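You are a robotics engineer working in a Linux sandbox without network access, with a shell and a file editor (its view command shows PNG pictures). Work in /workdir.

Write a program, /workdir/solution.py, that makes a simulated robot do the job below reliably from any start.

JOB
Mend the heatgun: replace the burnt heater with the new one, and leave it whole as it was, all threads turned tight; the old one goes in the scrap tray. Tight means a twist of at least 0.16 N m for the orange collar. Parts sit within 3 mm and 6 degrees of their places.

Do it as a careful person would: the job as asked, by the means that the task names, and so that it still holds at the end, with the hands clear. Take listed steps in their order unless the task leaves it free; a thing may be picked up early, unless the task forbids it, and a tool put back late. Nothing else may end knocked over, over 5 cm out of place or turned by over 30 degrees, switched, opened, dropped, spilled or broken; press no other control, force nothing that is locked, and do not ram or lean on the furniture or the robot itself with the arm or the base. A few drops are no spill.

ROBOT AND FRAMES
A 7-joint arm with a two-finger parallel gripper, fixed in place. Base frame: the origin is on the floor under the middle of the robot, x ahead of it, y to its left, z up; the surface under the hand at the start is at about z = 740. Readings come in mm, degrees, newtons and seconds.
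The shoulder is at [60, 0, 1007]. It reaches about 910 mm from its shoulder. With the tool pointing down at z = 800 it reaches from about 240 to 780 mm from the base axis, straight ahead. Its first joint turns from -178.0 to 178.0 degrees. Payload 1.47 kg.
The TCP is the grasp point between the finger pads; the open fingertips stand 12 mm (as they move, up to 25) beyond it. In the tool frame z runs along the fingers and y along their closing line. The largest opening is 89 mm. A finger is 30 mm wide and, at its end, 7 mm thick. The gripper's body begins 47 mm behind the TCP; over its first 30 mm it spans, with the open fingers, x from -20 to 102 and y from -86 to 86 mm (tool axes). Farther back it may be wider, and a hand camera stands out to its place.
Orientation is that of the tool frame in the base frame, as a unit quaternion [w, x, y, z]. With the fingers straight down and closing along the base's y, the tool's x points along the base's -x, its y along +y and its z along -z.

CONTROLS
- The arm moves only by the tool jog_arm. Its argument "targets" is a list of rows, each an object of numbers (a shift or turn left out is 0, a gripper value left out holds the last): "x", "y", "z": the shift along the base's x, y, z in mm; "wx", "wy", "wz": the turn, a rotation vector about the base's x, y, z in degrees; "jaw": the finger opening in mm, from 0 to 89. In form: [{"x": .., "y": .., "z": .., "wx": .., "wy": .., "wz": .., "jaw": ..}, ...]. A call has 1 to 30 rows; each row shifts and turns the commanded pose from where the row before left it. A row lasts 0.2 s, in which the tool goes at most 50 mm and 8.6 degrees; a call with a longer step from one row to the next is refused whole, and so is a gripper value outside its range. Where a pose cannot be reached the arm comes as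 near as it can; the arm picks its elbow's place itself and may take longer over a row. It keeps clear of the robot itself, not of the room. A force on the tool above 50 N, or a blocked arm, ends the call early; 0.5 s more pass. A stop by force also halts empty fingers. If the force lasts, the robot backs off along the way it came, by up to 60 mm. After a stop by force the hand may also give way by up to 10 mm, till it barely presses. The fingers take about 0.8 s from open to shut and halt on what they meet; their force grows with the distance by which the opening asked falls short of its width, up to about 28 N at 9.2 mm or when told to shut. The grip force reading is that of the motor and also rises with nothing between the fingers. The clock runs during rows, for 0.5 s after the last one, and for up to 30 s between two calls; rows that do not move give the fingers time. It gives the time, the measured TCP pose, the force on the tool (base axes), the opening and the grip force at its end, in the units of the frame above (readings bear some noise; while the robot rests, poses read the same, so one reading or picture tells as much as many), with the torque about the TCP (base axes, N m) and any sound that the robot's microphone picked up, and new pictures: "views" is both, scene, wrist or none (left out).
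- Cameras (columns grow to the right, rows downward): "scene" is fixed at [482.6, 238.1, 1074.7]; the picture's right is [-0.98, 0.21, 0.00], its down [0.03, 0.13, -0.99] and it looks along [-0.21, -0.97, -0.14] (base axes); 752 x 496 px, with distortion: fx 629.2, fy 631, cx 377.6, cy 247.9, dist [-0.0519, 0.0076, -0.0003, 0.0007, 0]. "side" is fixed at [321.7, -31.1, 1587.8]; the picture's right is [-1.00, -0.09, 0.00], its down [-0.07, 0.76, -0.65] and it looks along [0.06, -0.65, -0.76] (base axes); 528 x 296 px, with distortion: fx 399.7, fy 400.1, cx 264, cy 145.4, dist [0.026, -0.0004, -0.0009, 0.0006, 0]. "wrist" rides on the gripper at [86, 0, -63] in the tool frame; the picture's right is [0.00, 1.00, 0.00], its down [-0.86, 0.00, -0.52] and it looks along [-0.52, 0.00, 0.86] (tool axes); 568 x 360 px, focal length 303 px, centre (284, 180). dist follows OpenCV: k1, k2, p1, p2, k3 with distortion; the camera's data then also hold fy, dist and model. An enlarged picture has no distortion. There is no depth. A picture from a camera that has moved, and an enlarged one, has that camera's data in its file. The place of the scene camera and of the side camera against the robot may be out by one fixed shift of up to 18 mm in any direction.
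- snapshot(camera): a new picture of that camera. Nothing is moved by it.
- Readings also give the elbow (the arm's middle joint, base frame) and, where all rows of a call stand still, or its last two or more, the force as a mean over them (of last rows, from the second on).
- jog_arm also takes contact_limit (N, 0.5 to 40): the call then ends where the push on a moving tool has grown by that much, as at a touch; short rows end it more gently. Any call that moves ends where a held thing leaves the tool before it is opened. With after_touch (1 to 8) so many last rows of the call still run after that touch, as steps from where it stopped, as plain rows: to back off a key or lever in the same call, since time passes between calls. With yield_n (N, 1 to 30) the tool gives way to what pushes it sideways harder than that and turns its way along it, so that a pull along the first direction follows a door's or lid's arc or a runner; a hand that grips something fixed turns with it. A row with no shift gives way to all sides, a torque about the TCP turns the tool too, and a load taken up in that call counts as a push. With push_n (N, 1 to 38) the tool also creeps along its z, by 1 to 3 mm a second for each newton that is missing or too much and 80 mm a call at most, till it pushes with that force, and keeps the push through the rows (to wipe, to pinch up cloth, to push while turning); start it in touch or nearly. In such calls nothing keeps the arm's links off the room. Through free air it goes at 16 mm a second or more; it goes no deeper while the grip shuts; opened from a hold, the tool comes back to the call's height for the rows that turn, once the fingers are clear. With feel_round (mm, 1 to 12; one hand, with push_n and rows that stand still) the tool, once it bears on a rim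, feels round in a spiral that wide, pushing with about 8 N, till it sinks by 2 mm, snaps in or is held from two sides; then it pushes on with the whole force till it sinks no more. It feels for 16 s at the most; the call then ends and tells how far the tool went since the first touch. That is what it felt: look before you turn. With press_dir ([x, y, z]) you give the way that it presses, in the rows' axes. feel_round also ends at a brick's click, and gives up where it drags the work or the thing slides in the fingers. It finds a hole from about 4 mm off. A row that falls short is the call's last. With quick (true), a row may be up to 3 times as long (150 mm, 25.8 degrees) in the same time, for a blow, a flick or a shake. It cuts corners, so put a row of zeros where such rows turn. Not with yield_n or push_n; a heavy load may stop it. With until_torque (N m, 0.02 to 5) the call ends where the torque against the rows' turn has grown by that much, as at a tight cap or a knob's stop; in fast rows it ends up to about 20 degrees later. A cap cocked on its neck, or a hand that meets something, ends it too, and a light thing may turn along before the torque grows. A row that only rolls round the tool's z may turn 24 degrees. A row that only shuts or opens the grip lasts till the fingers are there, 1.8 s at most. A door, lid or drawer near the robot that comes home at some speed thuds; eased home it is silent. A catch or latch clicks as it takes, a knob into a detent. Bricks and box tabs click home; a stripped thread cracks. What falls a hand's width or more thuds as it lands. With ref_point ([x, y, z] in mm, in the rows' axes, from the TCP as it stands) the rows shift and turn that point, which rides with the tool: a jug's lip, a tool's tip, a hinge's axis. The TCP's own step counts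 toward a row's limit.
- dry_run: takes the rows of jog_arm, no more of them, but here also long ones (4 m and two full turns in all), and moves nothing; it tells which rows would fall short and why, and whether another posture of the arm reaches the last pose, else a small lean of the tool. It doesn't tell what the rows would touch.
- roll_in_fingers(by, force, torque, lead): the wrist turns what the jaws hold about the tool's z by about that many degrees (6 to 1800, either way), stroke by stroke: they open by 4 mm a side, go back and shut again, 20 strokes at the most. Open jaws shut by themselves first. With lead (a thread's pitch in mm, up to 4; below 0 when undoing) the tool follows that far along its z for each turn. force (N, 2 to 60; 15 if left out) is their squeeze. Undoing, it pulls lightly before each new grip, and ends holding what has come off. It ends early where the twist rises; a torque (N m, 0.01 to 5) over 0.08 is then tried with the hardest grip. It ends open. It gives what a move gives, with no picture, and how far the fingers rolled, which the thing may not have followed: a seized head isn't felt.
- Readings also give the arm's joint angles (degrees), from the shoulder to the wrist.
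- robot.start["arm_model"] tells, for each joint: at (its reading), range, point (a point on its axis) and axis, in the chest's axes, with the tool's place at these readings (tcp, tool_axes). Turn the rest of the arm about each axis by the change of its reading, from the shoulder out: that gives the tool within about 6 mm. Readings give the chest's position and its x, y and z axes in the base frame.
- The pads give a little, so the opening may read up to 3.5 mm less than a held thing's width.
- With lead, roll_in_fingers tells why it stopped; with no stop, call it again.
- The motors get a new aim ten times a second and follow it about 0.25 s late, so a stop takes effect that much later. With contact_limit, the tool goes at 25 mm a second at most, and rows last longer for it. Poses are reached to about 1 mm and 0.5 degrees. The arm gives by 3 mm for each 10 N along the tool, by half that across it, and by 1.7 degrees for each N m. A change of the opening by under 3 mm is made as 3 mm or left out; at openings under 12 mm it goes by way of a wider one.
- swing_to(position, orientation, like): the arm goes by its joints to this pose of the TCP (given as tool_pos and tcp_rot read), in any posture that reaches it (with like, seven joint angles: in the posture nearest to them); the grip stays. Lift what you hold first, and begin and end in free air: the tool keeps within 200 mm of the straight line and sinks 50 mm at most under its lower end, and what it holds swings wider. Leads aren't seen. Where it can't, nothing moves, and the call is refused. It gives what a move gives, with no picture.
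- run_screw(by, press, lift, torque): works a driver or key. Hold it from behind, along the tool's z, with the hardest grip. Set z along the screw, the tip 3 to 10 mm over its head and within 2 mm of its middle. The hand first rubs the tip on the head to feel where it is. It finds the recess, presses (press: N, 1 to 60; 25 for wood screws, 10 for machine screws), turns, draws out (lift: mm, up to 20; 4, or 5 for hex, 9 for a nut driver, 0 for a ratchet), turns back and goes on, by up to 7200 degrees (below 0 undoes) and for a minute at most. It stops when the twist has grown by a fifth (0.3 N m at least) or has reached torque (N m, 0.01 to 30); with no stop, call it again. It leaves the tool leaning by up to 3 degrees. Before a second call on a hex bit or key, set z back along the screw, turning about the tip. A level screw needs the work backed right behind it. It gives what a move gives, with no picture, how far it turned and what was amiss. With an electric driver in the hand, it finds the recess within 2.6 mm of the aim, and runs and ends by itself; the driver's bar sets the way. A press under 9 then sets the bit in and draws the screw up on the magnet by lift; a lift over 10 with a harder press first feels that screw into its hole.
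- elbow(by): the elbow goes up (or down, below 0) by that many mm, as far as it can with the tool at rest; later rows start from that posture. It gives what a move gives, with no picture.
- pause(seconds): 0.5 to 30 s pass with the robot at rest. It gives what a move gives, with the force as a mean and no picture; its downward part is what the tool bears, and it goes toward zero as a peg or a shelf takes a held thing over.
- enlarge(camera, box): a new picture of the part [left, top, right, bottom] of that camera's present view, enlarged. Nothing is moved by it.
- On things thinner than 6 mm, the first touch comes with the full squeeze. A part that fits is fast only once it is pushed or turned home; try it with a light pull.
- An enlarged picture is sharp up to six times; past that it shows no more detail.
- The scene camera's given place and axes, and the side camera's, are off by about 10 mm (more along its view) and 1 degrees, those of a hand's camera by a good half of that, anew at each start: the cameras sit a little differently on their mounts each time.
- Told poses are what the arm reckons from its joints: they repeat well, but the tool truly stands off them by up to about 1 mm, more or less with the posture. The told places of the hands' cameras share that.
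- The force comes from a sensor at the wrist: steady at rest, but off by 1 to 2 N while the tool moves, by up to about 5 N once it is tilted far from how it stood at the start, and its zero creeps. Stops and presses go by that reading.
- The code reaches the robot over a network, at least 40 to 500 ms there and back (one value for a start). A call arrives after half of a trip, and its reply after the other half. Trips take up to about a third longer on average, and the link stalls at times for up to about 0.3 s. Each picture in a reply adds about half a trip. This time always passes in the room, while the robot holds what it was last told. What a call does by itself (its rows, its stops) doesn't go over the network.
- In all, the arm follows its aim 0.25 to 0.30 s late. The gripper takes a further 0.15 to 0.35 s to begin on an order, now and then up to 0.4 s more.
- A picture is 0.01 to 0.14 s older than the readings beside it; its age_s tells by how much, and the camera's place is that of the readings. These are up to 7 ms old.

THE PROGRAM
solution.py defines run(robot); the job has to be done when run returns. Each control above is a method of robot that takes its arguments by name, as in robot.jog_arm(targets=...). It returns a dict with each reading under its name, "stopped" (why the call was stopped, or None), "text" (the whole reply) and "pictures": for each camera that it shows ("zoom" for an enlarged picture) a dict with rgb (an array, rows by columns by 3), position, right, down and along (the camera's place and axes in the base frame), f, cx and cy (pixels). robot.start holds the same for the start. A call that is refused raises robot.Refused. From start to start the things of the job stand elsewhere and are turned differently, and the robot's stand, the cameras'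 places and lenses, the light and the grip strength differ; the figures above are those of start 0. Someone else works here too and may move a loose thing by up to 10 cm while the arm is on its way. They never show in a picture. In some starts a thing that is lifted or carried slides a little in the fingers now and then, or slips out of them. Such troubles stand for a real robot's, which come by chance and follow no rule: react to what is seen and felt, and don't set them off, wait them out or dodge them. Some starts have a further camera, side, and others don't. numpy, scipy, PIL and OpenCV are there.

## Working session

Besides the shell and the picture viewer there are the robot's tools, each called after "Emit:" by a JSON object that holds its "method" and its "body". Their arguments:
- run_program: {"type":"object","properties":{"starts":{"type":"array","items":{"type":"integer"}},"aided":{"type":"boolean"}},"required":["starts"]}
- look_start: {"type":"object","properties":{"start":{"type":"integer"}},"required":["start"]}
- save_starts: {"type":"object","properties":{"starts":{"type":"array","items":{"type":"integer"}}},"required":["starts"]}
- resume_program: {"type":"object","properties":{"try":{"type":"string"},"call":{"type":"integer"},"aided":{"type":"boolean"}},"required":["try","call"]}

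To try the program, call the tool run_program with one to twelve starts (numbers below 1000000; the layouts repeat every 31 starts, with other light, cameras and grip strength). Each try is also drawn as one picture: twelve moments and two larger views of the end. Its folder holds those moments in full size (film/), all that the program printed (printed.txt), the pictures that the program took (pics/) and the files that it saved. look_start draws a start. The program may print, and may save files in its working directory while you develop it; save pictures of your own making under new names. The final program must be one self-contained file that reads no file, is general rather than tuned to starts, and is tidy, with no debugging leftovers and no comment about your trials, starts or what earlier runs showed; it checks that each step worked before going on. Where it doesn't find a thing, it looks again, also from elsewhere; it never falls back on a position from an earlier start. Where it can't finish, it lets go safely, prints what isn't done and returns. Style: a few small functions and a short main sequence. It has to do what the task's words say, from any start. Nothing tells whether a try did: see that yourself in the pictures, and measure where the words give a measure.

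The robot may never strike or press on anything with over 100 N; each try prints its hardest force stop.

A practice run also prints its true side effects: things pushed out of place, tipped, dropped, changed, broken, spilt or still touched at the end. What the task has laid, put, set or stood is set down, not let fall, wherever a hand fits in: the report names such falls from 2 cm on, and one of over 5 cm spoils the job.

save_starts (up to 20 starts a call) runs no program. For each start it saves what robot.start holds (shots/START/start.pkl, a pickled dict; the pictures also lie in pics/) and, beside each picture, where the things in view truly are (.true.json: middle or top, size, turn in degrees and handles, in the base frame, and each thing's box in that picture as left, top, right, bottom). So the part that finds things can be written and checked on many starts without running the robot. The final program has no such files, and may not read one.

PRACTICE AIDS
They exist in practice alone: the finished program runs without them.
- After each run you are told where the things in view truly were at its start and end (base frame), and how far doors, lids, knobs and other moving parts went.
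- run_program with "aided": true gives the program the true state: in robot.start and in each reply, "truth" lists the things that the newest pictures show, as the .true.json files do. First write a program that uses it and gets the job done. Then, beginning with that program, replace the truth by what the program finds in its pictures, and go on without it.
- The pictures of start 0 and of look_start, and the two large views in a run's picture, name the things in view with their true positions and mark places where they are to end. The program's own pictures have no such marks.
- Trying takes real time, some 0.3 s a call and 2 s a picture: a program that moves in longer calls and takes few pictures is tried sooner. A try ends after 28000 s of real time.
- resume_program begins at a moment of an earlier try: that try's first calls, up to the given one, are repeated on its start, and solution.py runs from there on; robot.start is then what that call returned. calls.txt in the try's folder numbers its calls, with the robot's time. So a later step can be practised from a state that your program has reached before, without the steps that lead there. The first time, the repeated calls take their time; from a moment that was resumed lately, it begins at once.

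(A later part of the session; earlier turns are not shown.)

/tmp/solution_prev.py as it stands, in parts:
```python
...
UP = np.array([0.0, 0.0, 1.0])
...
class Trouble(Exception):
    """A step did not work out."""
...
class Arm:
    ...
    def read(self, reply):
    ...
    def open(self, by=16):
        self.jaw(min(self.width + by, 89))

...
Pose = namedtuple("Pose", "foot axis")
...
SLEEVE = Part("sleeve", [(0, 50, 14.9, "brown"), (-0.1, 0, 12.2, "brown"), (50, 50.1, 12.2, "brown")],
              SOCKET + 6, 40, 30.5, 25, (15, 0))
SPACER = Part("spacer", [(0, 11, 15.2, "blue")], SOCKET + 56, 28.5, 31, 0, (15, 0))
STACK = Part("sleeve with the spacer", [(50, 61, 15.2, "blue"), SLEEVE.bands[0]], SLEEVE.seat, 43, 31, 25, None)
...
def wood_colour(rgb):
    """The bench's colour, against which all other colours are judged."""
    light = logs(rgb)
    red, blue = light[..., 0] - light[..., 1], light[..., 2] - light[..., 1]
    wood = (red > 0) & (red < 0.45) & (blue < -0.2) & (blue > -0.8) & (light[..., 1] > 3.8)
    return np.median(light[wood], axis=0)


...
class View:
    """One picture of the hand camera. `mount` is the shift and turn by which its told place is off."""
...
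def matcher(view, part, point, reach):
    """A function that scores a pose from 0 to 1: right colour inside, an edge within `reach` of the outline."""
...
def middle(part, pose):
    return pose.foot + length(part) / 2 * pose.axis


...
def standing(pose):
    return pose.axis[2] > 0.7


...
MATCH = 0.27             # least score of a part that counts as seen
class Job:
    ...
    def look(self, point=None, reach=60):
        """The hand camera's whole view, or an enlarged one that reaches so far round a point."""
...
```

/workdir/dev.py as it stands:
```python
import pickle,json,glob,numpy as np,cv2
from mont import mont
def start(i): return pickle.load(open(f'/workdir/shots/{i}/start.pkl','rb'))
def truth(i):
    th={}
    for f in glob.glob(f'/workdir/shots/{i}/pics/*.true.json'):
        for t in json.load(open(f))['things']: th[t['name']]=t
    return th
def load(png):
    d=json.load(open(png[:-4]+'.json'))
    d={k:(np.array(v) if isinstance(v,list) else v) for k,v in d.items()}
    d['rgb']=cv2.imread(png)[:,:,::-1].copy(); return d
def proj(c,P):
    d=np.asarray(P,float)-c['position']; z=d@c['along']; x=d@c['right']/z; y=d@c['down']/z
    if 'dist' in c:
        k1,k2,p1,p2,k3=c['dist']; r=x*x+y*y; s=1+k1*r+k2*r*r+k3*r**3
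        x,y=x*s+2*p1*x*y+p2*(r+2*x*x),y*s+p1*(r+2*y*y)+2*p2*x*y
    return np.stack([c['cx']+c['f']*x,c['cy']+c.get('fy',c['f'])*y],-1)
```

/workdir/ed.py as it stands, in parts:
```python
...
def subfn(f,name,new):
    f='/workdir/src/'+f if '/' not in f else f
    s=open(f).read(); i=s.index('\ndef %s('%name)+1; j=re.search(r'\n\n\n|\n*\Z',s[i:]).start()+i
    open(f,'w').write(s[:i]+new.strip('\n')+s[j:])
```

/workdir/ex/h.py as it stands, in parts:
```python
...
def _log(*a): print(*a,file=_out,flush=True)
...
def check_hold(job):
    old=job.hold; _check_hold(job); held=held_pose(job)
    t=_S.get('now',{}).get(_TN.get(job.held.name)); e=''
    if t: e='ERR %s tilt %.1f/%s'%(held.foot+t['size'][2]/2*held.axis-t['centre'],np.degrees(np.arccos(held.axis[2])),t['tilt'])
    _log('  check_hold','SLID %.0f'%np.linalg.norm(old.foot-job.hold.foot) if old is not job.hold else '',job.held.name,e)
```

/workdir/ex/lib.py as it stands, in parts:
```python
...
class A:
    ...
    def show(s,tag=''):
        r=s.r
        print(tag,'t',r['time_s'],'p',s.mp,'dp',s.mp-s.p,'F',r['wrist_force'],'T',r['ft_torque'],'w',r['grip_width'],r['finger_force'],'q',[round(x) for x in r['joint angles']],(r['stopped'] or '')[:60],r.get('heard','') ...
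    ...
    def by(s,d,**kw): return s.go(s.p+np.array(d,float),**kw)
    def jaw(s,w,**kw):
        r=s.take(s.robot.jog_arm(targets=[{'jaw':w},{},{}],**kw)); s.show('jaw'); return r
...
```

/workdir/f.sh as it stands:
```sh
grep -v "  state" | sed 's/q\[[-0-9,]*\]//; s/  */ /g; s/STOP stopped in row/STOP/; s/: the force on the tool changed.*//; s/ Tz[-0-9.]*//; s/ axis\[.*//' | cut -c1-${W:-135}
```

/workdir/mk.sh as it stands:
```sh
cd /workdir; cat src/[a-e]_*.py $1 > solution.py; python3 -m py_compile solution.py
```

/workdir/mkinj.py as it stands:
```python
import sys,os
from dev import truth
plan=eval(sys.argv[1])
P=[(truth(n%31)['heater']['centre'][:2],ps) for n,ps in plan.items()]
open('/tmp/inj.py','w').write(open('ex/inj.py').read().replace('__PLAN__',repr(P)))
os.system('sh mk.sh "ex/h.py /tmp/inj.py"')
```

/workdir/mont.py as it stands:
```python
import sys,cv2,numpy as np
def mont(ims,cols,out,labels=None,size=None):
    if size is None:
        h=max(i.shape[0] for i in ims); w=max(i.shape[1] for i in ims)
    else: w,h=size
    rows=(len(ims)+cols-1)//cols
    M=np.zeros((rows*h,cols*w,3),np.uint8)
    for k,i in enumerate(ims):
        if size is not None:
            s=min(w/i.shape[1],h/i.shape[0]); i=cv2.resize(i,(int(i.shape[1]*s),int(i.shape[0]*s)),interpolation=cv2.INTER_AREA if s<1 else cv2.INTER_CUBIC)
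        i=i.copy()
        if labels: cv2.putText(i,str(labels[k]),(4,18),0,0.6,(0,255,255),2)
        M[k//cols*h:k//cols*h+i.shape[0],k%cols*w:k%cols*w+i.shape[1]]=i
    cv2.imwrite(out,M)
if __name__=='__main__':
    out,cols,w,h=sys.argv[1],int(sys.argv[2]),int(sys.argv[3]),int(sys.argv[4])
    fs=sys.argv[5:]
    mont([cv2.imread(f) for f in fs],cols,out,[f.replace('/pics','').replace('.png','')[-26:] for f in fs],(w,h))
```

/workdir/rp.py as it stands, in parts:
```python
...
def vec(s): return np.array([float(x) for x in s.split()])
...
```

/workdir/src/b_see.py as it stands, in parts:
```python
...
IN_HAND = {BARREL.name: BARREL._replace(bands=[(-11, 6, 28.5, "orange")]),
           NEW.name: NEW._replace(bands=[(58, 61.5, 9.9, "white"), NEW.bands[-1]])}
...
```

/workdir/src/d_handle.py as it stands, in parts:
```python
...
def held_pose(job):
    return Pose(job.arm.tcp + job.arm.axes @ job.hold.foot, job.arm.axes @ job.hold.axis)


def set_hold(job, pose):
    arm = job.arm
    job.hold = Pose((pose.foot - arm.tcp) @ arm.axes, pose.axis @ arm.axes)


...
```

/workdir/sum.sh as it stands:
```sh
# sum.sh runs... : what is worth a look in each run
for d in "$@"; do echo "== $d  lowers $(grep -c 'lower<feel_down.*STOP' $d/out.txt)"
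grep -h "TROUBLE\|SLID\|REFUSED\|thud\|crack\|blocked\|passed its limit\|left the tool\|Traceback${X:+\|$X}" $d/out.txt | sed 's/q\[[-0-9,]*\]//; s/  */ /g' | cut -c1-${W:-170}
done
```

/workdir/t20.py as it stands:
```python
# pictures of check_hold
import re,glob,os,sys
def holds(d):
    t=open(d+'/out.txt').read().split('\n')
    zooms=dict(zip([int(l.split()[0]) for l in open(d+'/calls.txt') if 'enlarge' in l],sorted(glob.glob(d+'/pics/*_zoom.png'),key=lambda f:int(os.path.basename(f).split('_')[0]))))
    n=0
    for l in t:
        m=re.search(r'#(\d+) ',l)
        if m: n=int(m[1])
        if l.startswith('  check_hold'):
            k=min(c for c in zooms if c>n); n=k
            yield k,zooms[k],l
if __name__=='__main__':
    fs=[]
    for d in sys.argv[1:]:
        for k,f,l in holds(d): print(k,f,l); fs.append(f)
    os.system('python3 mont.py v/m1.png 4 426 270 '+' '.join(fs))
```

View /workdir/v/m1.png

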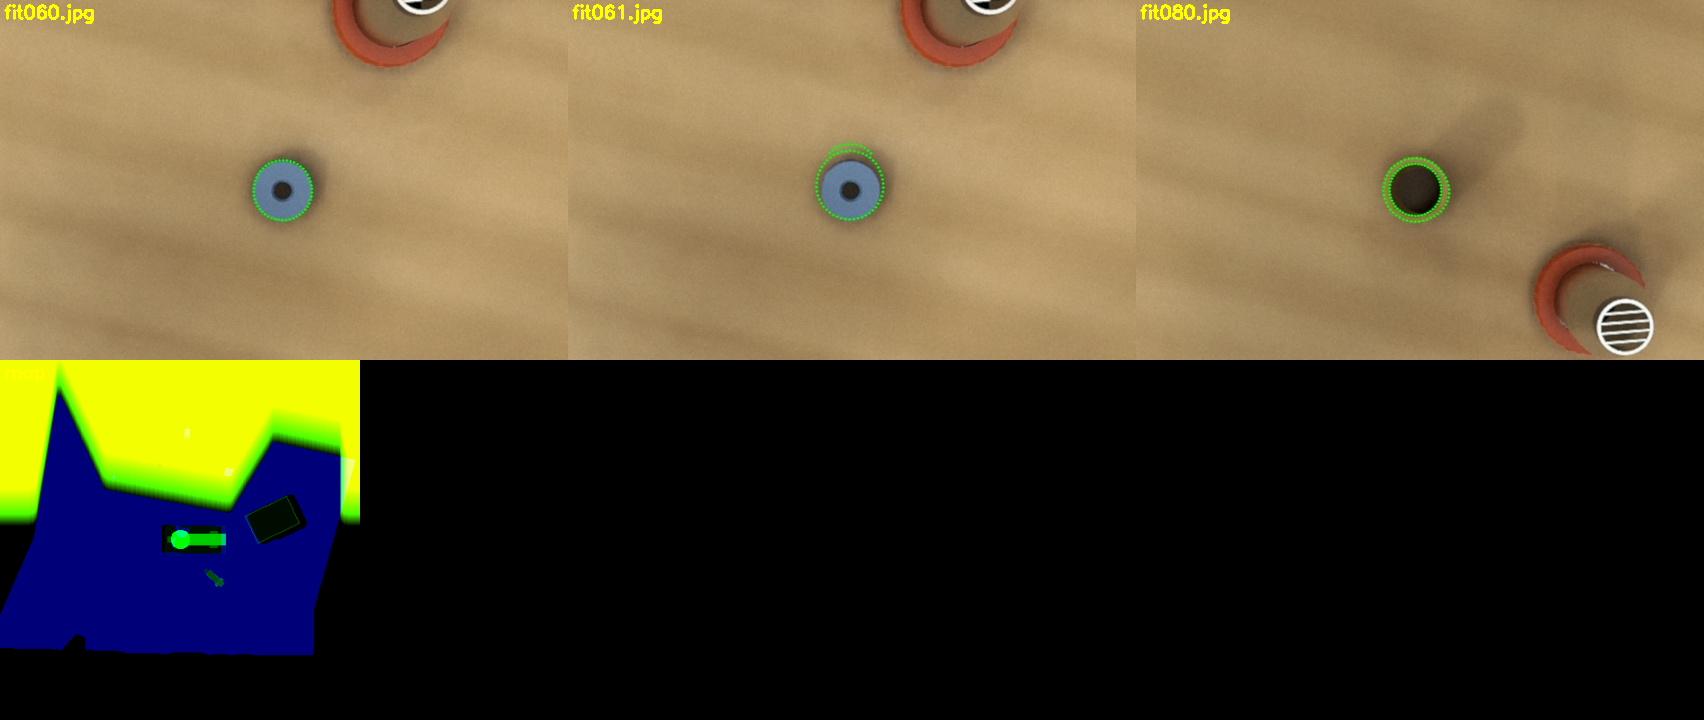

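```bash
cd /workdir && python3 t20.py runs/034_start1017 | cut -c1-100; grep -h "lower<set_down.*w\(29\|30\).*STOP" runs/02[678]*/out.txt runs/03[04]*/out.txt | sed 's/.*p\[ *[-0-9.]* *[-0-9.]* *\([0-9.]*\) *\].* \(w[0-9.]*\).*/\1 \2/' | tr '\n' ';'
```

```text
142 runs/034_start1017/pics/173_zoom.png   check_hold  barrel with the collar 
170 runs/034_start1017/pics/204_zoom.png   check_hold  sleeve with the spacer 
195 runs/034_start1017/pics/231_zoom.png   check_hold  sleeve 
249 runs/034_start1017/pics/289_zoom.png   check_hold  burnt heater 
278 runs/034_start1017/pics/320_zoom.png   check_hold  new heater 
292 runs/034_start1017/pics/336_zoom.png   check_hold  new heater 
310 runs/034_start1017/pics/355_zoom.png   check_hold  new heater 
401 runs/034_start1017/pics/449_zoom.png   check_hold  sleeve 
427 runs/034_start1017/pics/476_zoom.png   check_hold  spacer 
452 runs/034_start1017/pics/503_zoom.png   check_hold  barrel with the collar 
783.2 w;782.9 w;785.4 w;782.9 w;783.2 w;783.9 w;788.4 w;782.7 w;783. w;783.5 w;782.7 w;783.3 w;773.1 w;780.7 w;783.6 w;783. w;
```

View /workdir/v/m1.png

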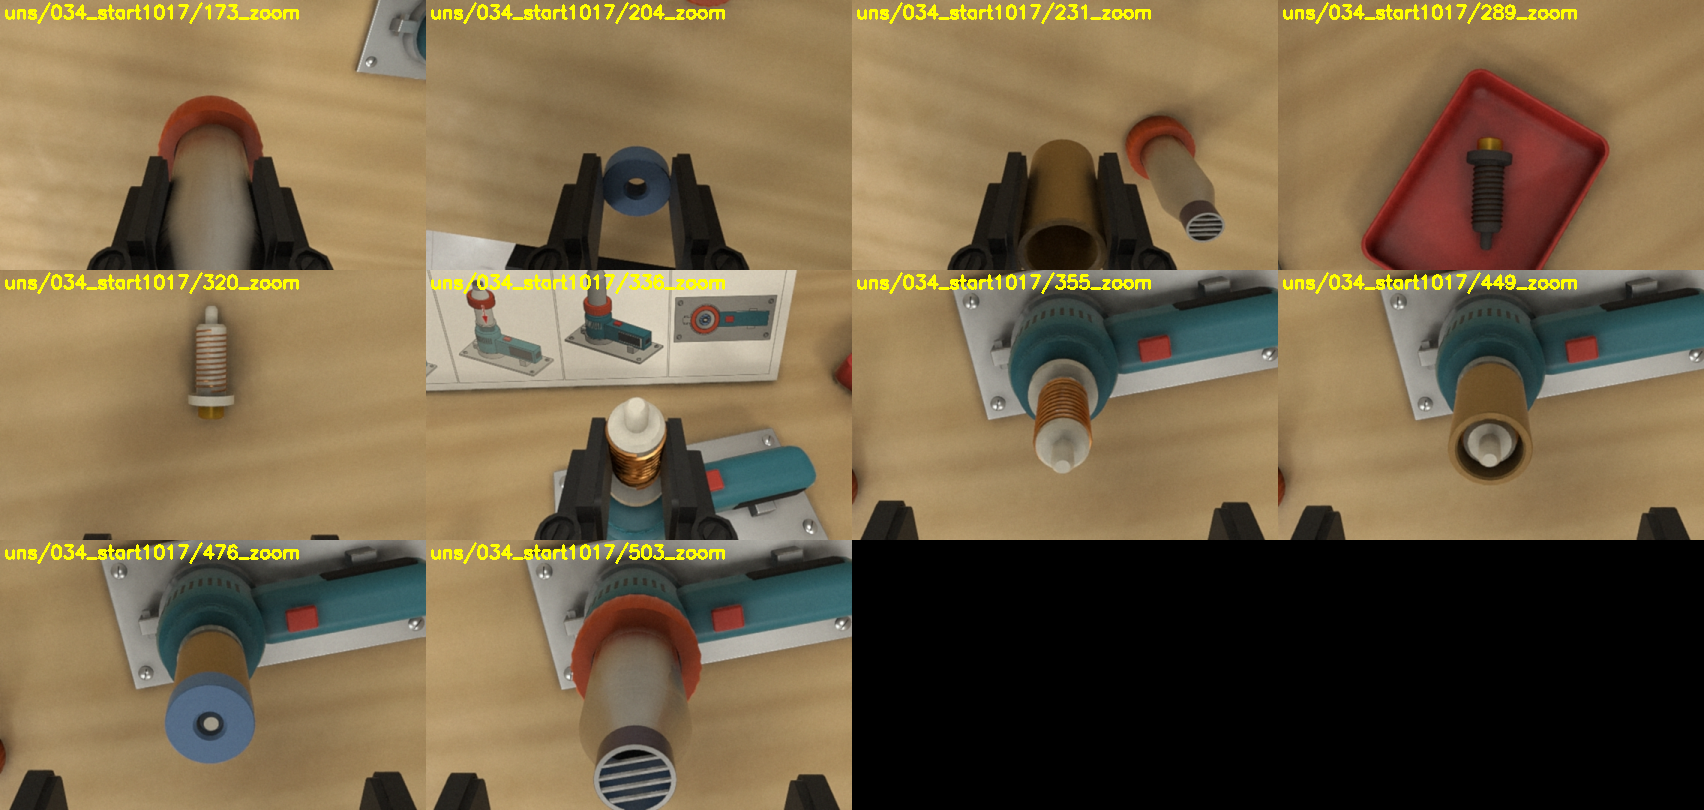

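```bash
cd /workdir && python3 - <<'E'
import sys; sys.path.insert(0,'/workdir'); from ed import *
subfn('d_handle.py','check_hold','''
def see_hold(job, view, part, pose):
    """Whether the fingers are seen to hold this part, in this pose or slid down from it; notes where it is."""
    score = matcher(view, IN_HAND.get(part.name, part), job.arm.tcp, 1.5)
    slid = [Pose(pose.foot - slide * pose.axis, pose.axis) for slide in range(45)]
    scores = np.array([score(pose) for pose in slid])
    if scores.max() < MATCH:
        return False
    job.held = part
    set_hold(job, slid[scores.argmax()] if scores.argmax() > 3 and scores.max() > 1.12 * scores[0] else pose)
    return True


def check_hold(job):
    """Check that the part is still in the fingers and, if it hangs upright, how far down."""
    part, pose = job.held, held_pose(job)
    if job.arm.width < part.jaw + 2:
        raise Trouble(f"the {part.name} slipped out of the fingers")
    if standing(pose):
        view = job.look(middle(part, pose), 55)
        if not see_hold(job, view, part, pose) and part is STACK:
            top = Pose(pose.foot + (SPACER.seat - SLEEVE.seat) * pose.axis, pose.axis)
            if see_hold(job, view, SPACER, top) or see_hold(job, view, SLEEVE, pose):
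                raise Trouble("the sleeve and the spacer came apart")
''')
sub('ex/h.py',"""    _log('  check_hold','SLID %.0f'%np.linalg.norm(old.foot-job.hold.foot) if old is not job.hold else '',job.held.name,e)""","""    d=np.linalg.norm(old.foot-job.hold.foot)
    _log('  check_hold','SLID %.0f'%d if d>1 else '',job.held.name,e)
_see_hold=see_hold
def see_hold(job,view,part,pose):
    r=_see_hold(job,view,part,pose); sc=matcher(view,IN_HAND.get(part.name,part),job.arm.tcp,1.5)
    _log('  see_hold',part.name,r if r else 'UNSEEN','%.2f'%sc(held_pose(job)),held_pose(job).foot-pose.foot); return r""")
E
sed -i 's/SLID\\|REFUSED/SLID\\|UNSEEN\\|REFUSED/' sum.sh
cat > t25.py <<'E'
from rp import *
d='runs/034_start1017'; t=open(d+'/out.txt').read()
m=re.search(r'  gun \[(.*?)\] mount \[(.*?)\]',t); gun,mount=vec(m[1]),vec(m[2])
wood=wood_colour(load(sorted(f for f in glob.glob(d+'/pics/*_wrist.png') if '/000_' not in f)[0])['rgb'])
for f,tcp in (('204',[-33.1,452.2,898.2]),):
    v=View(load(d+'/pics/%s_zoom.png'%f),wood,mount); tcp=np.array(tcp)
    for part,z in ((STACK,-43),(SPACER,7),(SLEEVE,-43)):
        sc=matcher(v,part,tcp,1.5); print(part.name,np.array([sc(Pose(tcp+(z-s)*UP,UP)) for s in range(0,52,2)]))
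E
python3 t25.py
```

```text
sleeve with the spacer [0. 0. 0. 0. 0. 0. 0. 0. 0. 0. 0. 0. 0. 0. 0. 0. 0. 0. 0. 0. 0. 0. 0. 0. 0. 0.]
spacer [0.02 0.05 0.07 0.08 0.07 0.05 0.05 0.06 0.07 0.09 0.1  0.12 0.17 0.22 0.25 0.26 0.28 0.34 0.44 0.59 0.59 0.48 0.31 0.22 0.21 0.19]
sleeve [0. 0. 0. 0. 0. 0. 0. 0. 0. 0. 0. 0. 0. 0. 0. 0. 0. 0. 0. 0. 0. 0. 0. 0. 0. 0.]
```

```bash
cd /workdir && python3 mkinj.py "{25:[('rise','sleeve',1)],26:[('arrive','sleeve',2)],3:[('high','sleeve',1)],4:[('rise','sleeve',2)],5:[('rise','barrel',2)],6:[('arrive','barrel',1)]}"
```

```text
(no output)
```

Emit:
{"method": "run_program", "body": {"starts": [25,26,3,4,5,6], "aided": true}}

```text
start 25: the program ran to its end; ended at 719 s after 520 calls; force stops 0; side effects: gun sleeve on the floor; picture: runs/035_start25/film.png
truly, at the start (base frame, mm): steel barrel middle [190.0, 628.0, 878.0], turned 0.0 degrees; heater middle [303.0, 504.0, 753.0], turned 139.0 degrees; orange collar middle [190.0, 628.0, 829.0], turned 0.0 degrees; gun scrap top [499.0, 697.0, 744.0], turned 27.0 degrees
truly, at the end (base frame, mm): blue spacer middle [-135.0, 793.0, 745.0], turned 119.0 degrees; steel barrel middle [-2.0, 557.0, 790.0], turned 21.0 degrees; heater middle [190.0, 628.0, 856.0], turned -123.0 degrees; orange collar middle [-2.0, 557.0, 749.0], turned 105.0 degrees; burnt heater middle [497.0, 691.0, 757.0], turned -23.0 degrees; gun scrap top [499.0, 697.0, 744.0], turned 27.0 degrees
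Trouble: the part slipped out of the fingers.
Trouble: the part slipped out of the fingers.
Trouble: the sleeve was not found.
Trouble: the sleeve was not found.
Trouble: the sleeve was not found.
Trouble: the sleeve was not found.
Not done: put the sleeve, the spacer and the barrel back; tighten the collar.

start 26: the program ran to its end; ended at 700 s after 532 calls; force stops 0; side effects: none; picture: runs/035_start26/film.png
truly, at the start (base frame, mm): steel barrel middle [90.0, 628.0, 878.0], turned 0.0 degrees; heater middle [285.0, 695.0, 753.0], turned 20.0 degrees; orange collar middle [90.0, 628.0, 829.0], turned 0.0 degrees; gun scrap top [337.0, 525.0, 744.0], turned -1.0 degrees
truly, at the end (base frame, mm): 
Trouble: the sleeve with the spacer slipped out of the fingers.
Trouble: the sleeve was not found.
Trouble: the sleeve was not found.
Trouble: the sleeve was not found.
Trouble: the sleeve was not found.
Not done: put the sleeve, the spacer and the barrel back; tighten the collar.

start 3: the program ran to its end; ended at 762 s after 471 calls; force stops 0; side effects: none; picture: runs/035_start3/film.png
truly, at the start (base frame, mm): steel barrel middle [508.0, 451.0, 878.0], turned -45.0 degrees; heater middle [819.0, 288.0, 753.0], turned 75.0 degrees; orange collar middle [508.0, 451.0, 829.0], turned -45.0 degrees; gun scrap top [613.0, 227.0, 744.0], turned -82.0 degrees
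truly, at the end (base frame, mm): steel barrel middle [507.0, 451.0, 878.0], turned -45.0 degrees; heater middle [508.0, 451.0, 856.0], turned -160.0 degrees; orange collar middle [508.0, 451.0, 829.0], turned -57.0 degrees; burnt heater middle [617.0, 231.0, 757.0], turned -68.0 degrees; gun scrap top [614.0, 228.0, 744.0], turned -82.0 degrees; scrap tray middle [614.0, 228.0, 755.0], turned -82.0 degrees; leaflet middle [670.0, 612.0, 873.0], turned -48.0 degrees
Trouble: the part slipped out of the fingers.
The collar is tight: 0.42 N m.
The heatgun is mended.

start 4: the program ran to its end; ended at 829 s after 446 calls; force stops 0; side effects: none; picture: runs/035_start4/film.png
truly, at the start (base frame, mm): steel barrel middle [678.0, -140.0, 878.0], turned -90.0 degrees; heater middle [769.0, -403.0, 753.0], turned 46.0 degrees; orange collar middle [678.0, -140.0, 829.0], turned -90.0 degrees; gun scrap top [553.0, -369.0, 744.0], turned -104.0 degrees
truly, at the end (base frame, mm): steel barrel middle [678.0, -140.0, 878.0], turned -91.0 degrees; heater middle [678.0, -140.0, 856.0], turned 146.0 degrees; orange collar middle [678.0, -140.0, 829.0], turned -84.0 degrees; burnt heater middle [554.0, -356.0, 757.0], turned -125.0 degrees; gun scrap top [553.0, -369.0, 744.0], turned -104.0 degrees; scrap tray middle [553.0, -369.0, 755.0], turned -104.0 degrees; leaflet middle [946.0, -43.0, 873.0], turned -107.0 degrees
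Trouble: the part slipped out of the fingers.
The collar is tight: 0.75 N m.
The heatgun is mended.

start 5: the program ran to its end; ended at 733 s after 470 calls; force stops 0; side effects: none; picture: runs/035_start5/film.png
truly, at the start (base frame, mm): steel barrel middle [90.0, 628.0, 878.0], turned 0.0 degrees; heater middle [431.0, 753.0, 753.0], turned -154.0 degrees; orange collar middle [90.0, 628.0, 829.0], turned 0.0 degrees; gun scrap top [412.0, 619.0, 744.0], turned -5.0 degrees
truly, at the end (base frame, mm): steel barrel middle [90.0, 629.0, 878.0], turned 8.0 degrees; heater middle [90.0, 628.0, 856.0], turned -67.0 degrees; orange collar middle [90.0, 628.0, 829.0], turned 7.0 degrees; burnt heater middle [408.0, 617.0, 757.0], turned -35.0 degrees; gun scrap top [413.0, 620.0, 744.0], turned -5.0 degrees; scrap tray middle [413.0, 620.0, 755.0], turned -5.0 degrees
Trouble: the part slipped out of the fingers.
The collar is tight: 0.38 N m.
The heatgun is mended.

start 6: the program ran to its end; ended at 700 s after 429 calls; force stops 0; side effects: none; picture: runs/035_start6/film.png
truly, at the start (base frame, mm): steel barrel middle [90.0, 628.0, 878.0], turned 0.0 degrees; heater middle [330.0, 649.0, 753.0], turned -129.0 degrees; orange collar middle [90.0, 628.0, 829.0], turned 0.0 degrees; gun scrap top [259.0, 471.0, 744.0], turned 29.0 degrees
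truly, at the end (base frame, mm): steel barrel middle [90.0, 627.0, 878.0], turned 4.0 degrees; heater middle [90.0, 628.0, 856.0], turned -114.0 degrees; orange collar middle [90.0, 628.0, 829.0], turned 13.0 degrees; burnt heater middle [259.0, 477.0, 757.0], turned 7.0 degrees; gun scrap top [259.0, 471.0, 744.0], turned 29.0 degrees; scrap tray middle [259.0, 471.0, 755.0], turned 29.0 degrees; leaflet middle [99.0, 878.0, 873.0], turned -11.0 degrees
Trouble: the barrel with the collar slipped out of the fingers.
The collar is tight: 0.53 N m.
The heatgun is mended.
```

```bash
cd /workdir && for s in 25 26; do echo == $s; awk '/INJECT/{f=1} f' runs/035_start$s/out.txt | grep -v "^   #" | grep -v "genexpr.*s0\.[01]" | sed 's/np.float64//g' | cut -c1-420 | sed 's/  */ /g; s/ axis\[.*//' | grep -v "  state" | head -32 | cut -c1-210; done; grep "^  state" runs/035_start25/out.txt | cut -c1-500 | tail -2
```

```text
== 25
INJECT ['rise', 'sleeve', 0]
TROUBLE Trouble the part slipped out of the fingers
 fit016 #177 resting_pose sleeve s0.09 foot[318.2 479. 755. ] moved[-0.6 2.7 0. ] turn1.0 ERR [ 134.1 -124.3 -104. ] tilt 90.0/1
STEP take the collar, the barrel, the spacer and the sleeve off call 177 t 300.8
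 fit018 #180 <genexpr> sleeve with the spacer s0.66 foot[189.5 628.4 834. ] moved[-0.3 0.7 0. ] turn0.0 ERR [1.5 0.4 0. ] tilt 0.0/1
 outermost ('sleeve with the spacer', array([-0.3, 0.7, 6. ]))
 fit020 #182 <genexpr> sleeve with the spacer s0.65 foot[189.6 628.4 834. ] moved[-0.1 0.8 0. ] turn0.0 ERR [1.6 0.4 0. ] tilt 0.0/1
 outermost ('sleeve with the spacer', array([-0.1, 0.8, 6. ]))
 choose 100 ('0.0', array([-47.6, 651.1, 783.3]), 'head 0 lean 10', (46.8, Pose(foot=array([-47.6, 651.3, 740. ]), axis=array([0., 0., 1.]))))
 see_hold sleeve with the spacer True 0.51 [0. 0. 0.]
 check_hold sleeve with the spacer ERR [ 0.3 -0. 0. ] tilt 0.1/0
 fit025 #208 <genexpr> burnt heater s0.63 foot[189.4 628.2 818. ] moved[-0.3 0.5 0. ] turn0.0 ERR [-0.6 0.2 -0.5] tilt 0.0/0
 outermost ('burnt heater', array([ -0.3, 0.5, -10. ]))
 state 208 {'steel barrel': ([-1.0, 557.0, 790.0], 0), 'heater': ([303.0, 504.0, 753.0], 96), 'orange collar': ([-1.0, 557.0, 749.0], 0), 'blue spacer': ([-47.0, 652.0, 795.0], 0), 'burnt heater': ([190.0, 628.
STEP put the burnt heater in the scrap tray call 208 t 345.9
 fit031 #210 <genexpr> burnt heater s0.64 foot[189.6 628.1 818. ] moved[-0.1 0.4 0. ] turn0.0 ERR [-0.4 0.1 -0.5] tilt 0.0/0
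 outermost ('burnt heater', array([ -0.1, 0.4, -10. ]))
 choose 100 ('-5.8', array([499.5, 701.3, 778.7]), 'head 15 lean 60', (37.7, Pose(foot=array([509.5, 733.1, 750.5]), axis=array([-0.2, -0.7, 0.6]))))
 check_hold burnt heater ERR [-1. -3. 5.9] tilt 49.9/53
 fit033 #250 resting_pose new heater s0.00 foot[513.1 726.2 740. ] moved[0. 0. 0.] turn0.0 ERR [210.1 222.2 24.5] tilt 0.0/96
 fit034 #250 resting_pose burnt heater s0.59 foot[511.8 726.3 757. ] moved[-1.1 -1.5 0. ] turn2.9 ERR [ 0.2 0.9 -3.9] tilt 96.0/96
 state 250 {'steel barrel': ([-1.0, 557.0, 790.0], 0), 'heater': ([303.0, 504.0, 753.0], 96), 'orange collar': ([-1.0, 557.0, 749.0], 0), 'blue spacer': ([-47.0, 652.0, 795.0], 0), 'burnt heater': ([497.0, 691.
STEP fit the new heater call 250 t 399.4
 outermost None
 fit041 #259 resting_pose new heater s0.47 foot[330.6 479.7 757. ] moved[-0.1 -0.2 0. ] turn1.1 ERR [-0.5 0.2 0.1] tilt 96.0/96
 fit042 #259 resting_pose burnt heater s0.00 foot[329.3 478.8 757. ] moved[0. 0. 0.] turn0.0
 choose 384 ('1.2', array([298.7, 507.5, 767.5]), 'head 74 lean 0', (40, 22))
 fit043 #262 look_again new heater s0.46 foot[330.9 479.4 757. ] moved[ 0.3 -0.3 0. ] turn0.4 ERR [-0. 0.1 0.1] tilt 96.0/96
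 choose 22 ('0.0', array([148.7, 437.5, 767.4]), 'head -0 lean -0', (38.0, Pose(foot=array([140.2, 395.7, 757. ]), axis=array([ 0.2, 1. , -0.1]))))
 check_hold new heater ERR [-0.8 -0.3 -0. ] tilt 95.8/96
 fit044 #279 resting_pose new heater s0.45 foot[134.1 397.2 757. ] moved[-0.2 0.5 0. ] turn3.6 ERR [-0.1 -0.6 0.1] tilt 96.0/96
 fit045 #279 resting_pose burnt heater s0.08 foot[134. 397.4 757. ] moved[0.5 0.5 0. ] turn5.0
== 26
INJECT ['arrive', 'sleeve', 0]
TROUBLE Trouble the sleeve with the spacer slipped out of the fingers
 fit057 #338 resting_pose spacer s0.52 foot[ 56.1 375.4 740. ] moved[0. 0.4 0. ] turn0.0 ERR [-0.9 -0.6 -0.5] tilt 0.0/177
 fit058 #338 resting_pose sleeve with the spacer s0.00 foot[ 59.8 399.7 740. ] moved[0. 0. 0.] turn0.0 ERR [ -29.2 -210.3 -133. ] tilt 0.0/42
 fit059 #339 resting_pose sleeve s0.03 foot[347. 524.2 755. ] moved[ 4.1 -3.4 0. ] turn0.4 ERR [ 274.2 -66.8 -143. ] tilt 90.0/42
 fit060 #340 resting_pose sleeve s0.03 foot[347. 524. 755.] moved[ 4.1 -3.1 0. ] turn0.2 ERR [ 274. -66.8 -143. ] tilt 90.0/42
STEP put the sleeve, the spacer and the barrel back call 340 t 524.5
 fit064 #343 <genexpr> sleeve s0.23 foot[ 92.6 622.9 834. ] moved[ 3. -4.8 0. ] turn0.0 ERR [ 3.6 12.9 -39. ] tilt 0.0/42
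 fit066 #343 <genexpr> new heater s0.29 foot[ 89.5 628.2 818. ] moved[-0.2 0.5 0. ] turn0.0 ERR [-0.5 0.2 -0.5] tilt 0.0/0
 outermost ('new heater', array([ -0.2, 0.5, -10. ]))
 fit067 #349 resting_pose sleeve s0.04 foot[334.3 527.2 755. ] moved[ 4.2 -6.9 0. ] turn0.1 ERR [ 266.9 -70.2 -143. ] tilt 90.0/42
 fit068 #350 resting_pose sleeve s0.04 foot[345.8 522. 755. ] moved[ 2.5 -0.8 0. ] turn0.0 ERR [ 269.3 -66.4 -143. ] tilt 90.0/42
 fit069 #354 resting_pose sleeve s0.03 foot[346.6 525. 755. ] moved[ 3.7 -2.2 0. ] turn0.4 ERR [ 273.8 -65.9 -143. ] tilt 90.0/42
 fit070 #358 resting_pose sleeve s0.12 foot[343.9 540. 740. ] moved[-5.7 -8.5 0. ] turn0.0 ERR [ 254.9 -70. -133. ] tilt 0.0/42
 fit071 #362 resting_pose sleeve s0.03 foot[332.1 545.9 755. ] moved[-4.6 7.6 0. ] turn0.0 ERR [ 264.7 -51.6 -143. ] tilt 90.0/42
 fit072 #366 resting_pose sleeve s0.03 foot[353.3 518.2 755. ] moved[ 5.7 -2.7 0. ] turn0.7 ERR [ 276.6 -70. -143. ] tilt 90.0/42
 fit073 #367 resting_pose sleeve s0.04 foot[353.9 516.9 755. ] moved[ 6.2 -4. 0. ] turn0.1 ERR [ 277.3 -71.5 -143. ] tilt 90.0/42
 fit074 #371 resting_pose sleeve s0.13 foot[358.1 559.4 740. ] moved[ 8.3 11.1 0. ] turn0.0
 fit075 #378 resting_pose sleeve s0.03 foot[338.9 532.6 755. ] moved[ 3.3 -7.4 0. ] turn0.4 ERR [ 271.4 -64.7 -143. ] tilt 90.0/42
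 fit076 #382 resting_pose sleeve s0.06 foot[356.6 546.4 740. ] moved[ 3.1 -1.7 0. ] turn0.0 ERR [ 267.6 -63.6 -133. ] tilt 0.0/42
 fit077 #386 resting_pose sleeve s0.21 foot[200.3 657.2 755. ] moved[6.7 6.4 0. ] turn2.0 ERR [ 87.6 54.9 -143. ] tilt 90.0/42
TROUBLE Trouble the sleeve was not found
STEP put the sleeve, the spacer and the barrel back call 387 t 569.8
 fit081 #390 <genexpr> sleeve s0.23 foot[ 92.7 623. 834. ] moved[ 3.1 -4.7 0. ] turn0.0 ERR [ 3.7 13. -39. ] tilt 0.0/42
 fit083 #390 <genexpr> new heater s0.29 foot[ 89.7 628.3 818. ] moved[0. 0.6 0. ] turn0.0 ERR [-0.3 0.3 -0.5] tilt 0.0/0
 outermost ('new heater', array([ 0. , 0.6, -10. ]))
 fit084 #396 resting_pose sleeve s0.04 foot[345.9 521.8 755. ] moved[ 2.2 -1.3 0. ] turn0.2 ERR [ 269.3 -66.5 -143. ] tilt 90.0/42
 fit085 #397 resting_pose sleeve s0.04 foot[346. 522.6 755. ] moved[ 2.8 -0.6 0. ] turn0.1 ERR [ 269.6 -65.8 -143. ] tilt 90.0/42
 fit086 #401 resting_pose sleeve s0.03 foot[347. 524.8 755. ] moved[ 3.9 -2.3 0. ] turn0.1 ERR [ 274.1 -66. -143. ] tilt 90.0/42
 fit087 #402 resting_pose sleeve s0.03 foot[347.3 524.4 755. ] moved[ 4.1 -3.1 0. ] turn0.1 ERR [ 274.4 -66.5 -143. ] tilt 90.0/42
 fit088 #406 resting_pose sleeve s0.13 foot[343.6 540.3 740. ] moved[-6.2 -7.9 0. ] turn0.0 ERR [ 254.6 -69.7 -133. ] tilt 0.0/42
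 fit089 #410 resting_pose sleeve s0.10 foot[347.3 565.9 740. ] moved[-1.7 14. 0. ] turn0.0 ERR [ 258.3 -44.1 -133. ] tilt 0.0/42
  state 250 {'steel barrel': ([-1.0, 557.0, 790.0], 0), 'heater': ([303.0, 504.0, 753.0], 96), 'orange collar': ([-1.0, 557.0, 749.0], 0), 'blue spacer': ([-47.0, 652.0, 795.0], 0), 'burnt heater': ([497.0, 691.0, 757.0], 96), 'scrap tray': ([499.0, 697.0, 755.0], 0), 'brown sleeve': ([-48.0, 651.0, 765.0], 0)}
  state 330 {'steel barrel': ([-1.0, 557.0, 790.0], 0), 'heater': ([190.0, 628.0, 856.0], 0), 'orange collar': ([-1.0, 557.0, 749.0], 0), 'blue spacer': ([-47.0, 652.0, 795.0], 0), 'burnt heater': ([497.0, 691.0, 757.0], 96), 'scrap tray': ([499.0, 697.0, 755.0], 0), 'brown sleeve': ([-48.0, 651.0, 765.0], 0)}
```

View /workdir/runs/035_start26/film.png

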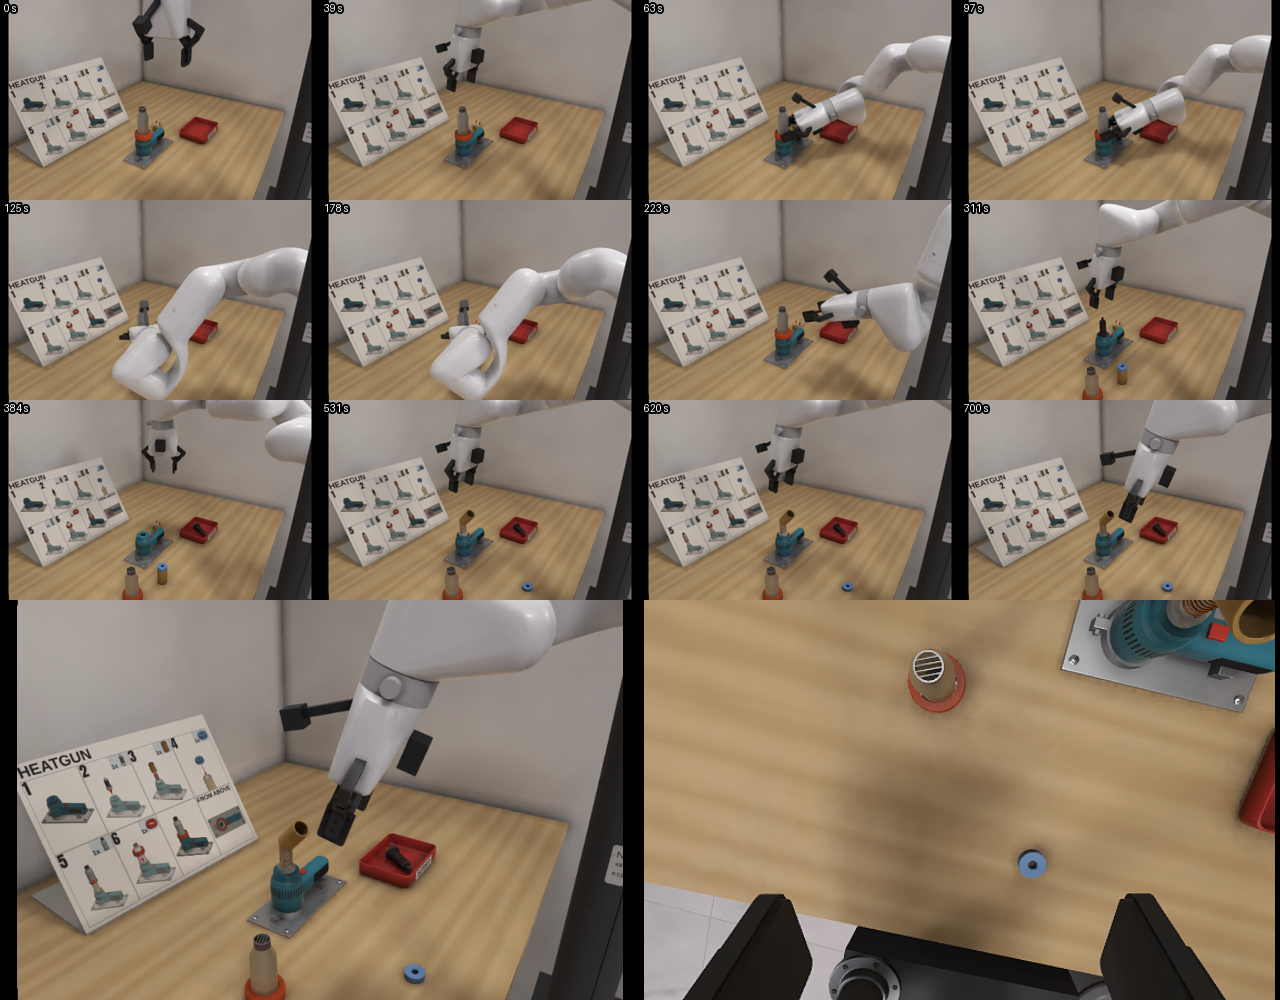

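```bash
cd /workdir && grep -n "TROUBLE\|INJECT" runs/035_start25/out.txt | head -4; awk '/STEP put the sleeve/{f=1} f' runs/035_start25/out.txt | grep -v "genexpr.*s0\.[01]" | sed 's/q\[[-0-9,]*\]//; s/  */ /g; s/ axis\[.*//' | head -42 | cut -c1-230
```

```text
179:INJECT ['rise', 'sleeve', 0]
182:TROUBLE Trouble the part slipped out of the fingers
409:TROUBLE Trouble the part slipped out of the fingers
455:TROUBLE Trouble the sleeve was not found
STEP put the sleeve, the spacer and the barrel back call 330 t 514.2
 #331 516s travel<outermost p[189.3 627.3 962.8] F[-0.2 0.3 -0.5] Tz0.00 w69.5 
 fit058 #332 <genexpr> new heater s0.44 foot[189.8 628.1 818. ] moved[0.1 0.4 0. ] turn0.0 ERR [-0.2 0.1 -0.5] tilt 0.0/0
 outermost ('new heater', array([ 0.1, 0.4, -10. ]))
 #333 518s rise<travel p[ 189.4 627.1 1014.4] F[-0.1 0.3 -0.3] Tz0.00 w69.5 
 #334 519s rise<travel p[ 189.4 627.2 1014.5] F[ 0. 0.2 -0.3] Tz0.00 w69.5 
 #335 521s swing<cross p[ -34.8 577.1 1042. ] F[-0.2 0.3 -0.3] Tz-0.02 w69.5 
 #336 523s travel<overlook p[ -35.9 576.7 1042.1] F[-0.1 0.2 -0.4] Tz0.00 w69.5 
 fit059 #338 resting_pose spacer s0.33 foot[-45.8 657.6 740. ] moved[2.7 0.9 0. ] turn0.0 ERR [ 1.2 5.6 -49.5] tilt 0.0/0
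 fit060 #338 resting_pose sleeve with the spacer s0.66 foot[-47.8 651.6 740. ] moved[ 0.1 -0.3 0. ] turn0.0 ERR [0.2 0.6 0. ] tilt 0.0/0
 choose 13 ('0.0', array([-47.8, 651.6, 783. ]), 'head 0 lean 10', (49,))
 #339 525s swing<cross p[ -47.6 651.3 1014.8] F[-0.2 -0.5 -0.3] Tz0.00 w69.5 
 #340 527s travel<pick_up_standing p[-47.4 651.9 846.4] F[0. 0.2 0. ] Tz0.00 w69.5 
 fit061 #341 look_again sleeve with the spacer s0.60 foot[-47.7 651.2 740. ] moved[ 0.1 -0.5 0. ] turn0.0 ERR [0.3 0.2 0. ] tilt 0.0/0
 #342 528s take_upright<pick_up_standing p[-48.2 651.1 846.1] F[ 0. 0.2 -0.3] Tz0.01 w48.5 
 #343 532s take_upright<pick_up_standing p[-47.3 650.9 783. ] F[-0.1 0.1 -0.4] Tz0.00 w48.5 
 #344 534s jaw<close_on p[-47.5 650.8 783. ] F[-0.1 0.2 -0.4] Tz-0.01 w30.8 
 choose 7 ('0.0', array([189.7, 627.7, 909. ]), 'head -0 lean 10', (46.8, Pose(foot=array([189.8, 628.1, 866. ]), axis=array([0., 0., 1.]))))
 #345 536s rise<travel p[-47.9 651.1 853.3] F[ 0. 0.1 -0.7] Tz0.00 w30.8 
 #346 538s rise<travel p[ -47.7 650.8 1014.6] F[-0.2 0.1 -0.7] Tz-0.01 w30.8 
 #347 540s travel<bring p[ 132.4 627.9 1024.9] F[-0.4 0.2 -0.3] Tz0.00 w23.9 STOP stopped in row 8: the held thing left the tool; the commanded pose is now the measured one HEARD thud, thud, thud 
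TROUBLE Trouble the part slipped out of the fingers
 #348 541s jaw<free_hand p[ 132.4 628. 1024.6] F[-0.2 0.3 -0.3] Tz0.00 w23.9 
 #349 543s jaw<open p[ 132.4 628. 1024.6] F[-0.3 0.3 -0.3] Tz-0.01 w40.1 HEARD thud, thud 
 #350 544s swing<cross p[ 124.3 556.5 1124.5] F[-0.5 0.4 -0.3] Tz-0.04 w40.1 
 #351 545s travel<overlook p[ 124.5 557. 1124.3] F[-0.3 0.3 -0.5] Tz-0.03 w40.1 
 fit062 #353 resting_pose spacer s0.53 foot[-127.4 788.7 755. ] moved[-1.4 0.7 0. ] turn0.4 ERR [ 2.5 -2.4 10. ] tilt 90.0/180
 fit063 #353 resting_pose sleeve with the spacer s0.00 foot[-108.5 773.7 740. ] moved[-0. -0. 0.] turn0.0
 fit064 #354 resting_pose sleeve s0.03 foot[ 7.3 561.1 740. ] moved[-4.2 0. 0. ] turn0.0
 fit065 #355 resting_pose sleeve s0.02 foot[507.2 700.8 755. ] moved[ 6.9 -4.9 0. ] turn0.3
STEP put the sleeve, the spacer and the barrel back call 355 t 545.0
 #356 548s swing<cross p[ 190.1 627.6 1014.6] F[ 0. 0. -0.2] Tz-0.01 w40.1 
 #357 549s travel<outermost p[189.6 627.6 963.3] F[0. 0. 0.3] Tz0.00 w69.9 
 fit071 #358 <genexpr> new heater s0.45 foot[190. 628. 818.] moved[0.2 0.3 0. ] turn0.0 ERR [-0. -0. -0.5] tilt 0.0/0
 outermost ('new heater', array([ 0.2, 0.3, -10. ]))
 #359 551s rise<travel p[ 189.5 627.2 1014.6] F[-0.1 0. -0.4] Tz0.00 w69.9 
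 #360 552s rise<travel p[ 189.5 627.2 1014.6] F[-0.1 0. -0.4] Tz0.00 w69.9 
 #361 554s swing<cross p[ 303.1 567.8 1038.2] F[-0.3 0.1 -0.4] Tz-0.03 w69.9 
 #362 556s travel<overlook p[ 304.4 567.4 1038.6] F[-0.3 0.1 -0.3] Tz-0.03 w69.9 
 fit072 #364 resting_pose sleeve s0.03 foot[503.7 701.5 755. ] moved[ 5.7 -4.1 0. ] turn1.0
 fit073 #365 resting_pose sleeve s0.01 foot[-19.4 547.8 755. ] moved[-0.5 0.8 0. ] turn0.0
 #366 559s swing<cross p[ 173.1 541.6 1125. ] F[ 0. 0.2 -0.5] Tz-0.02 w69.9 
```

```bash
cd /workdir && grep -n "close_on" runs/034_start1024/out.txt | sh f.sh; grep -c REFUSED runs/034_start1024/out.txt; cat > ex/p3.py <<'E'

def run(robot):
    a=A(robot); a.show('start')
    a.jaw(0); a.by([0,0,0],still=10); a.by([0,0,85],v=10,views='both'); 
    for t in a.r['truth']: print(t['name'],t.get('centre'),t.get('size'),{k:v for k,v in t.items() if k not in ('name','centre','size','box','boxes')})
    a.by([0,0,0],still=25); a.by([0,0,-84],v=5,contact_limit=6); a.jaw(50); a.by([0,0,100],views='both')
E
cat ex/lib.py ex/p3.py > solution.py
```

```text
138: #135 250s jaw<close_on p[ 379.8 -577.5 887.7] F[-0.5 0.6 0.3] w37.7 
169: #163 293s jaw<close_on p[ 379.6 -578.9 877.9] F[-0.5 0.4 0.4] w30.7 
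214: #193 337s jaw<close_on p[ 380.6 -579. 862.5] F[-0.7 0.6 0.3] w22.1 
276: #247 406s jaw<close_on p[ 260.8 -793.8 764.8] F[-0.3 1.1 0.9] w75.1 
299: #267 445s jaw<close_on p[ 280.5 -389.5 771.3] F[-0.1 1. 0.4] w22.1 
335: #296 488s jaw<close_on p[ 380.4 -578.7 871. ] F[-0.3 0.8 0.5] w22.1 
376: #328 526s jaw<close_on p[ 504.9 -481.1 782.7] F[-0.7 0.7 0.3] w30.7 
406: #355 566s jaw<close_on p[ 470. -380.4 800.1] F[0. 0.8 0.2] w37.7 
0
```

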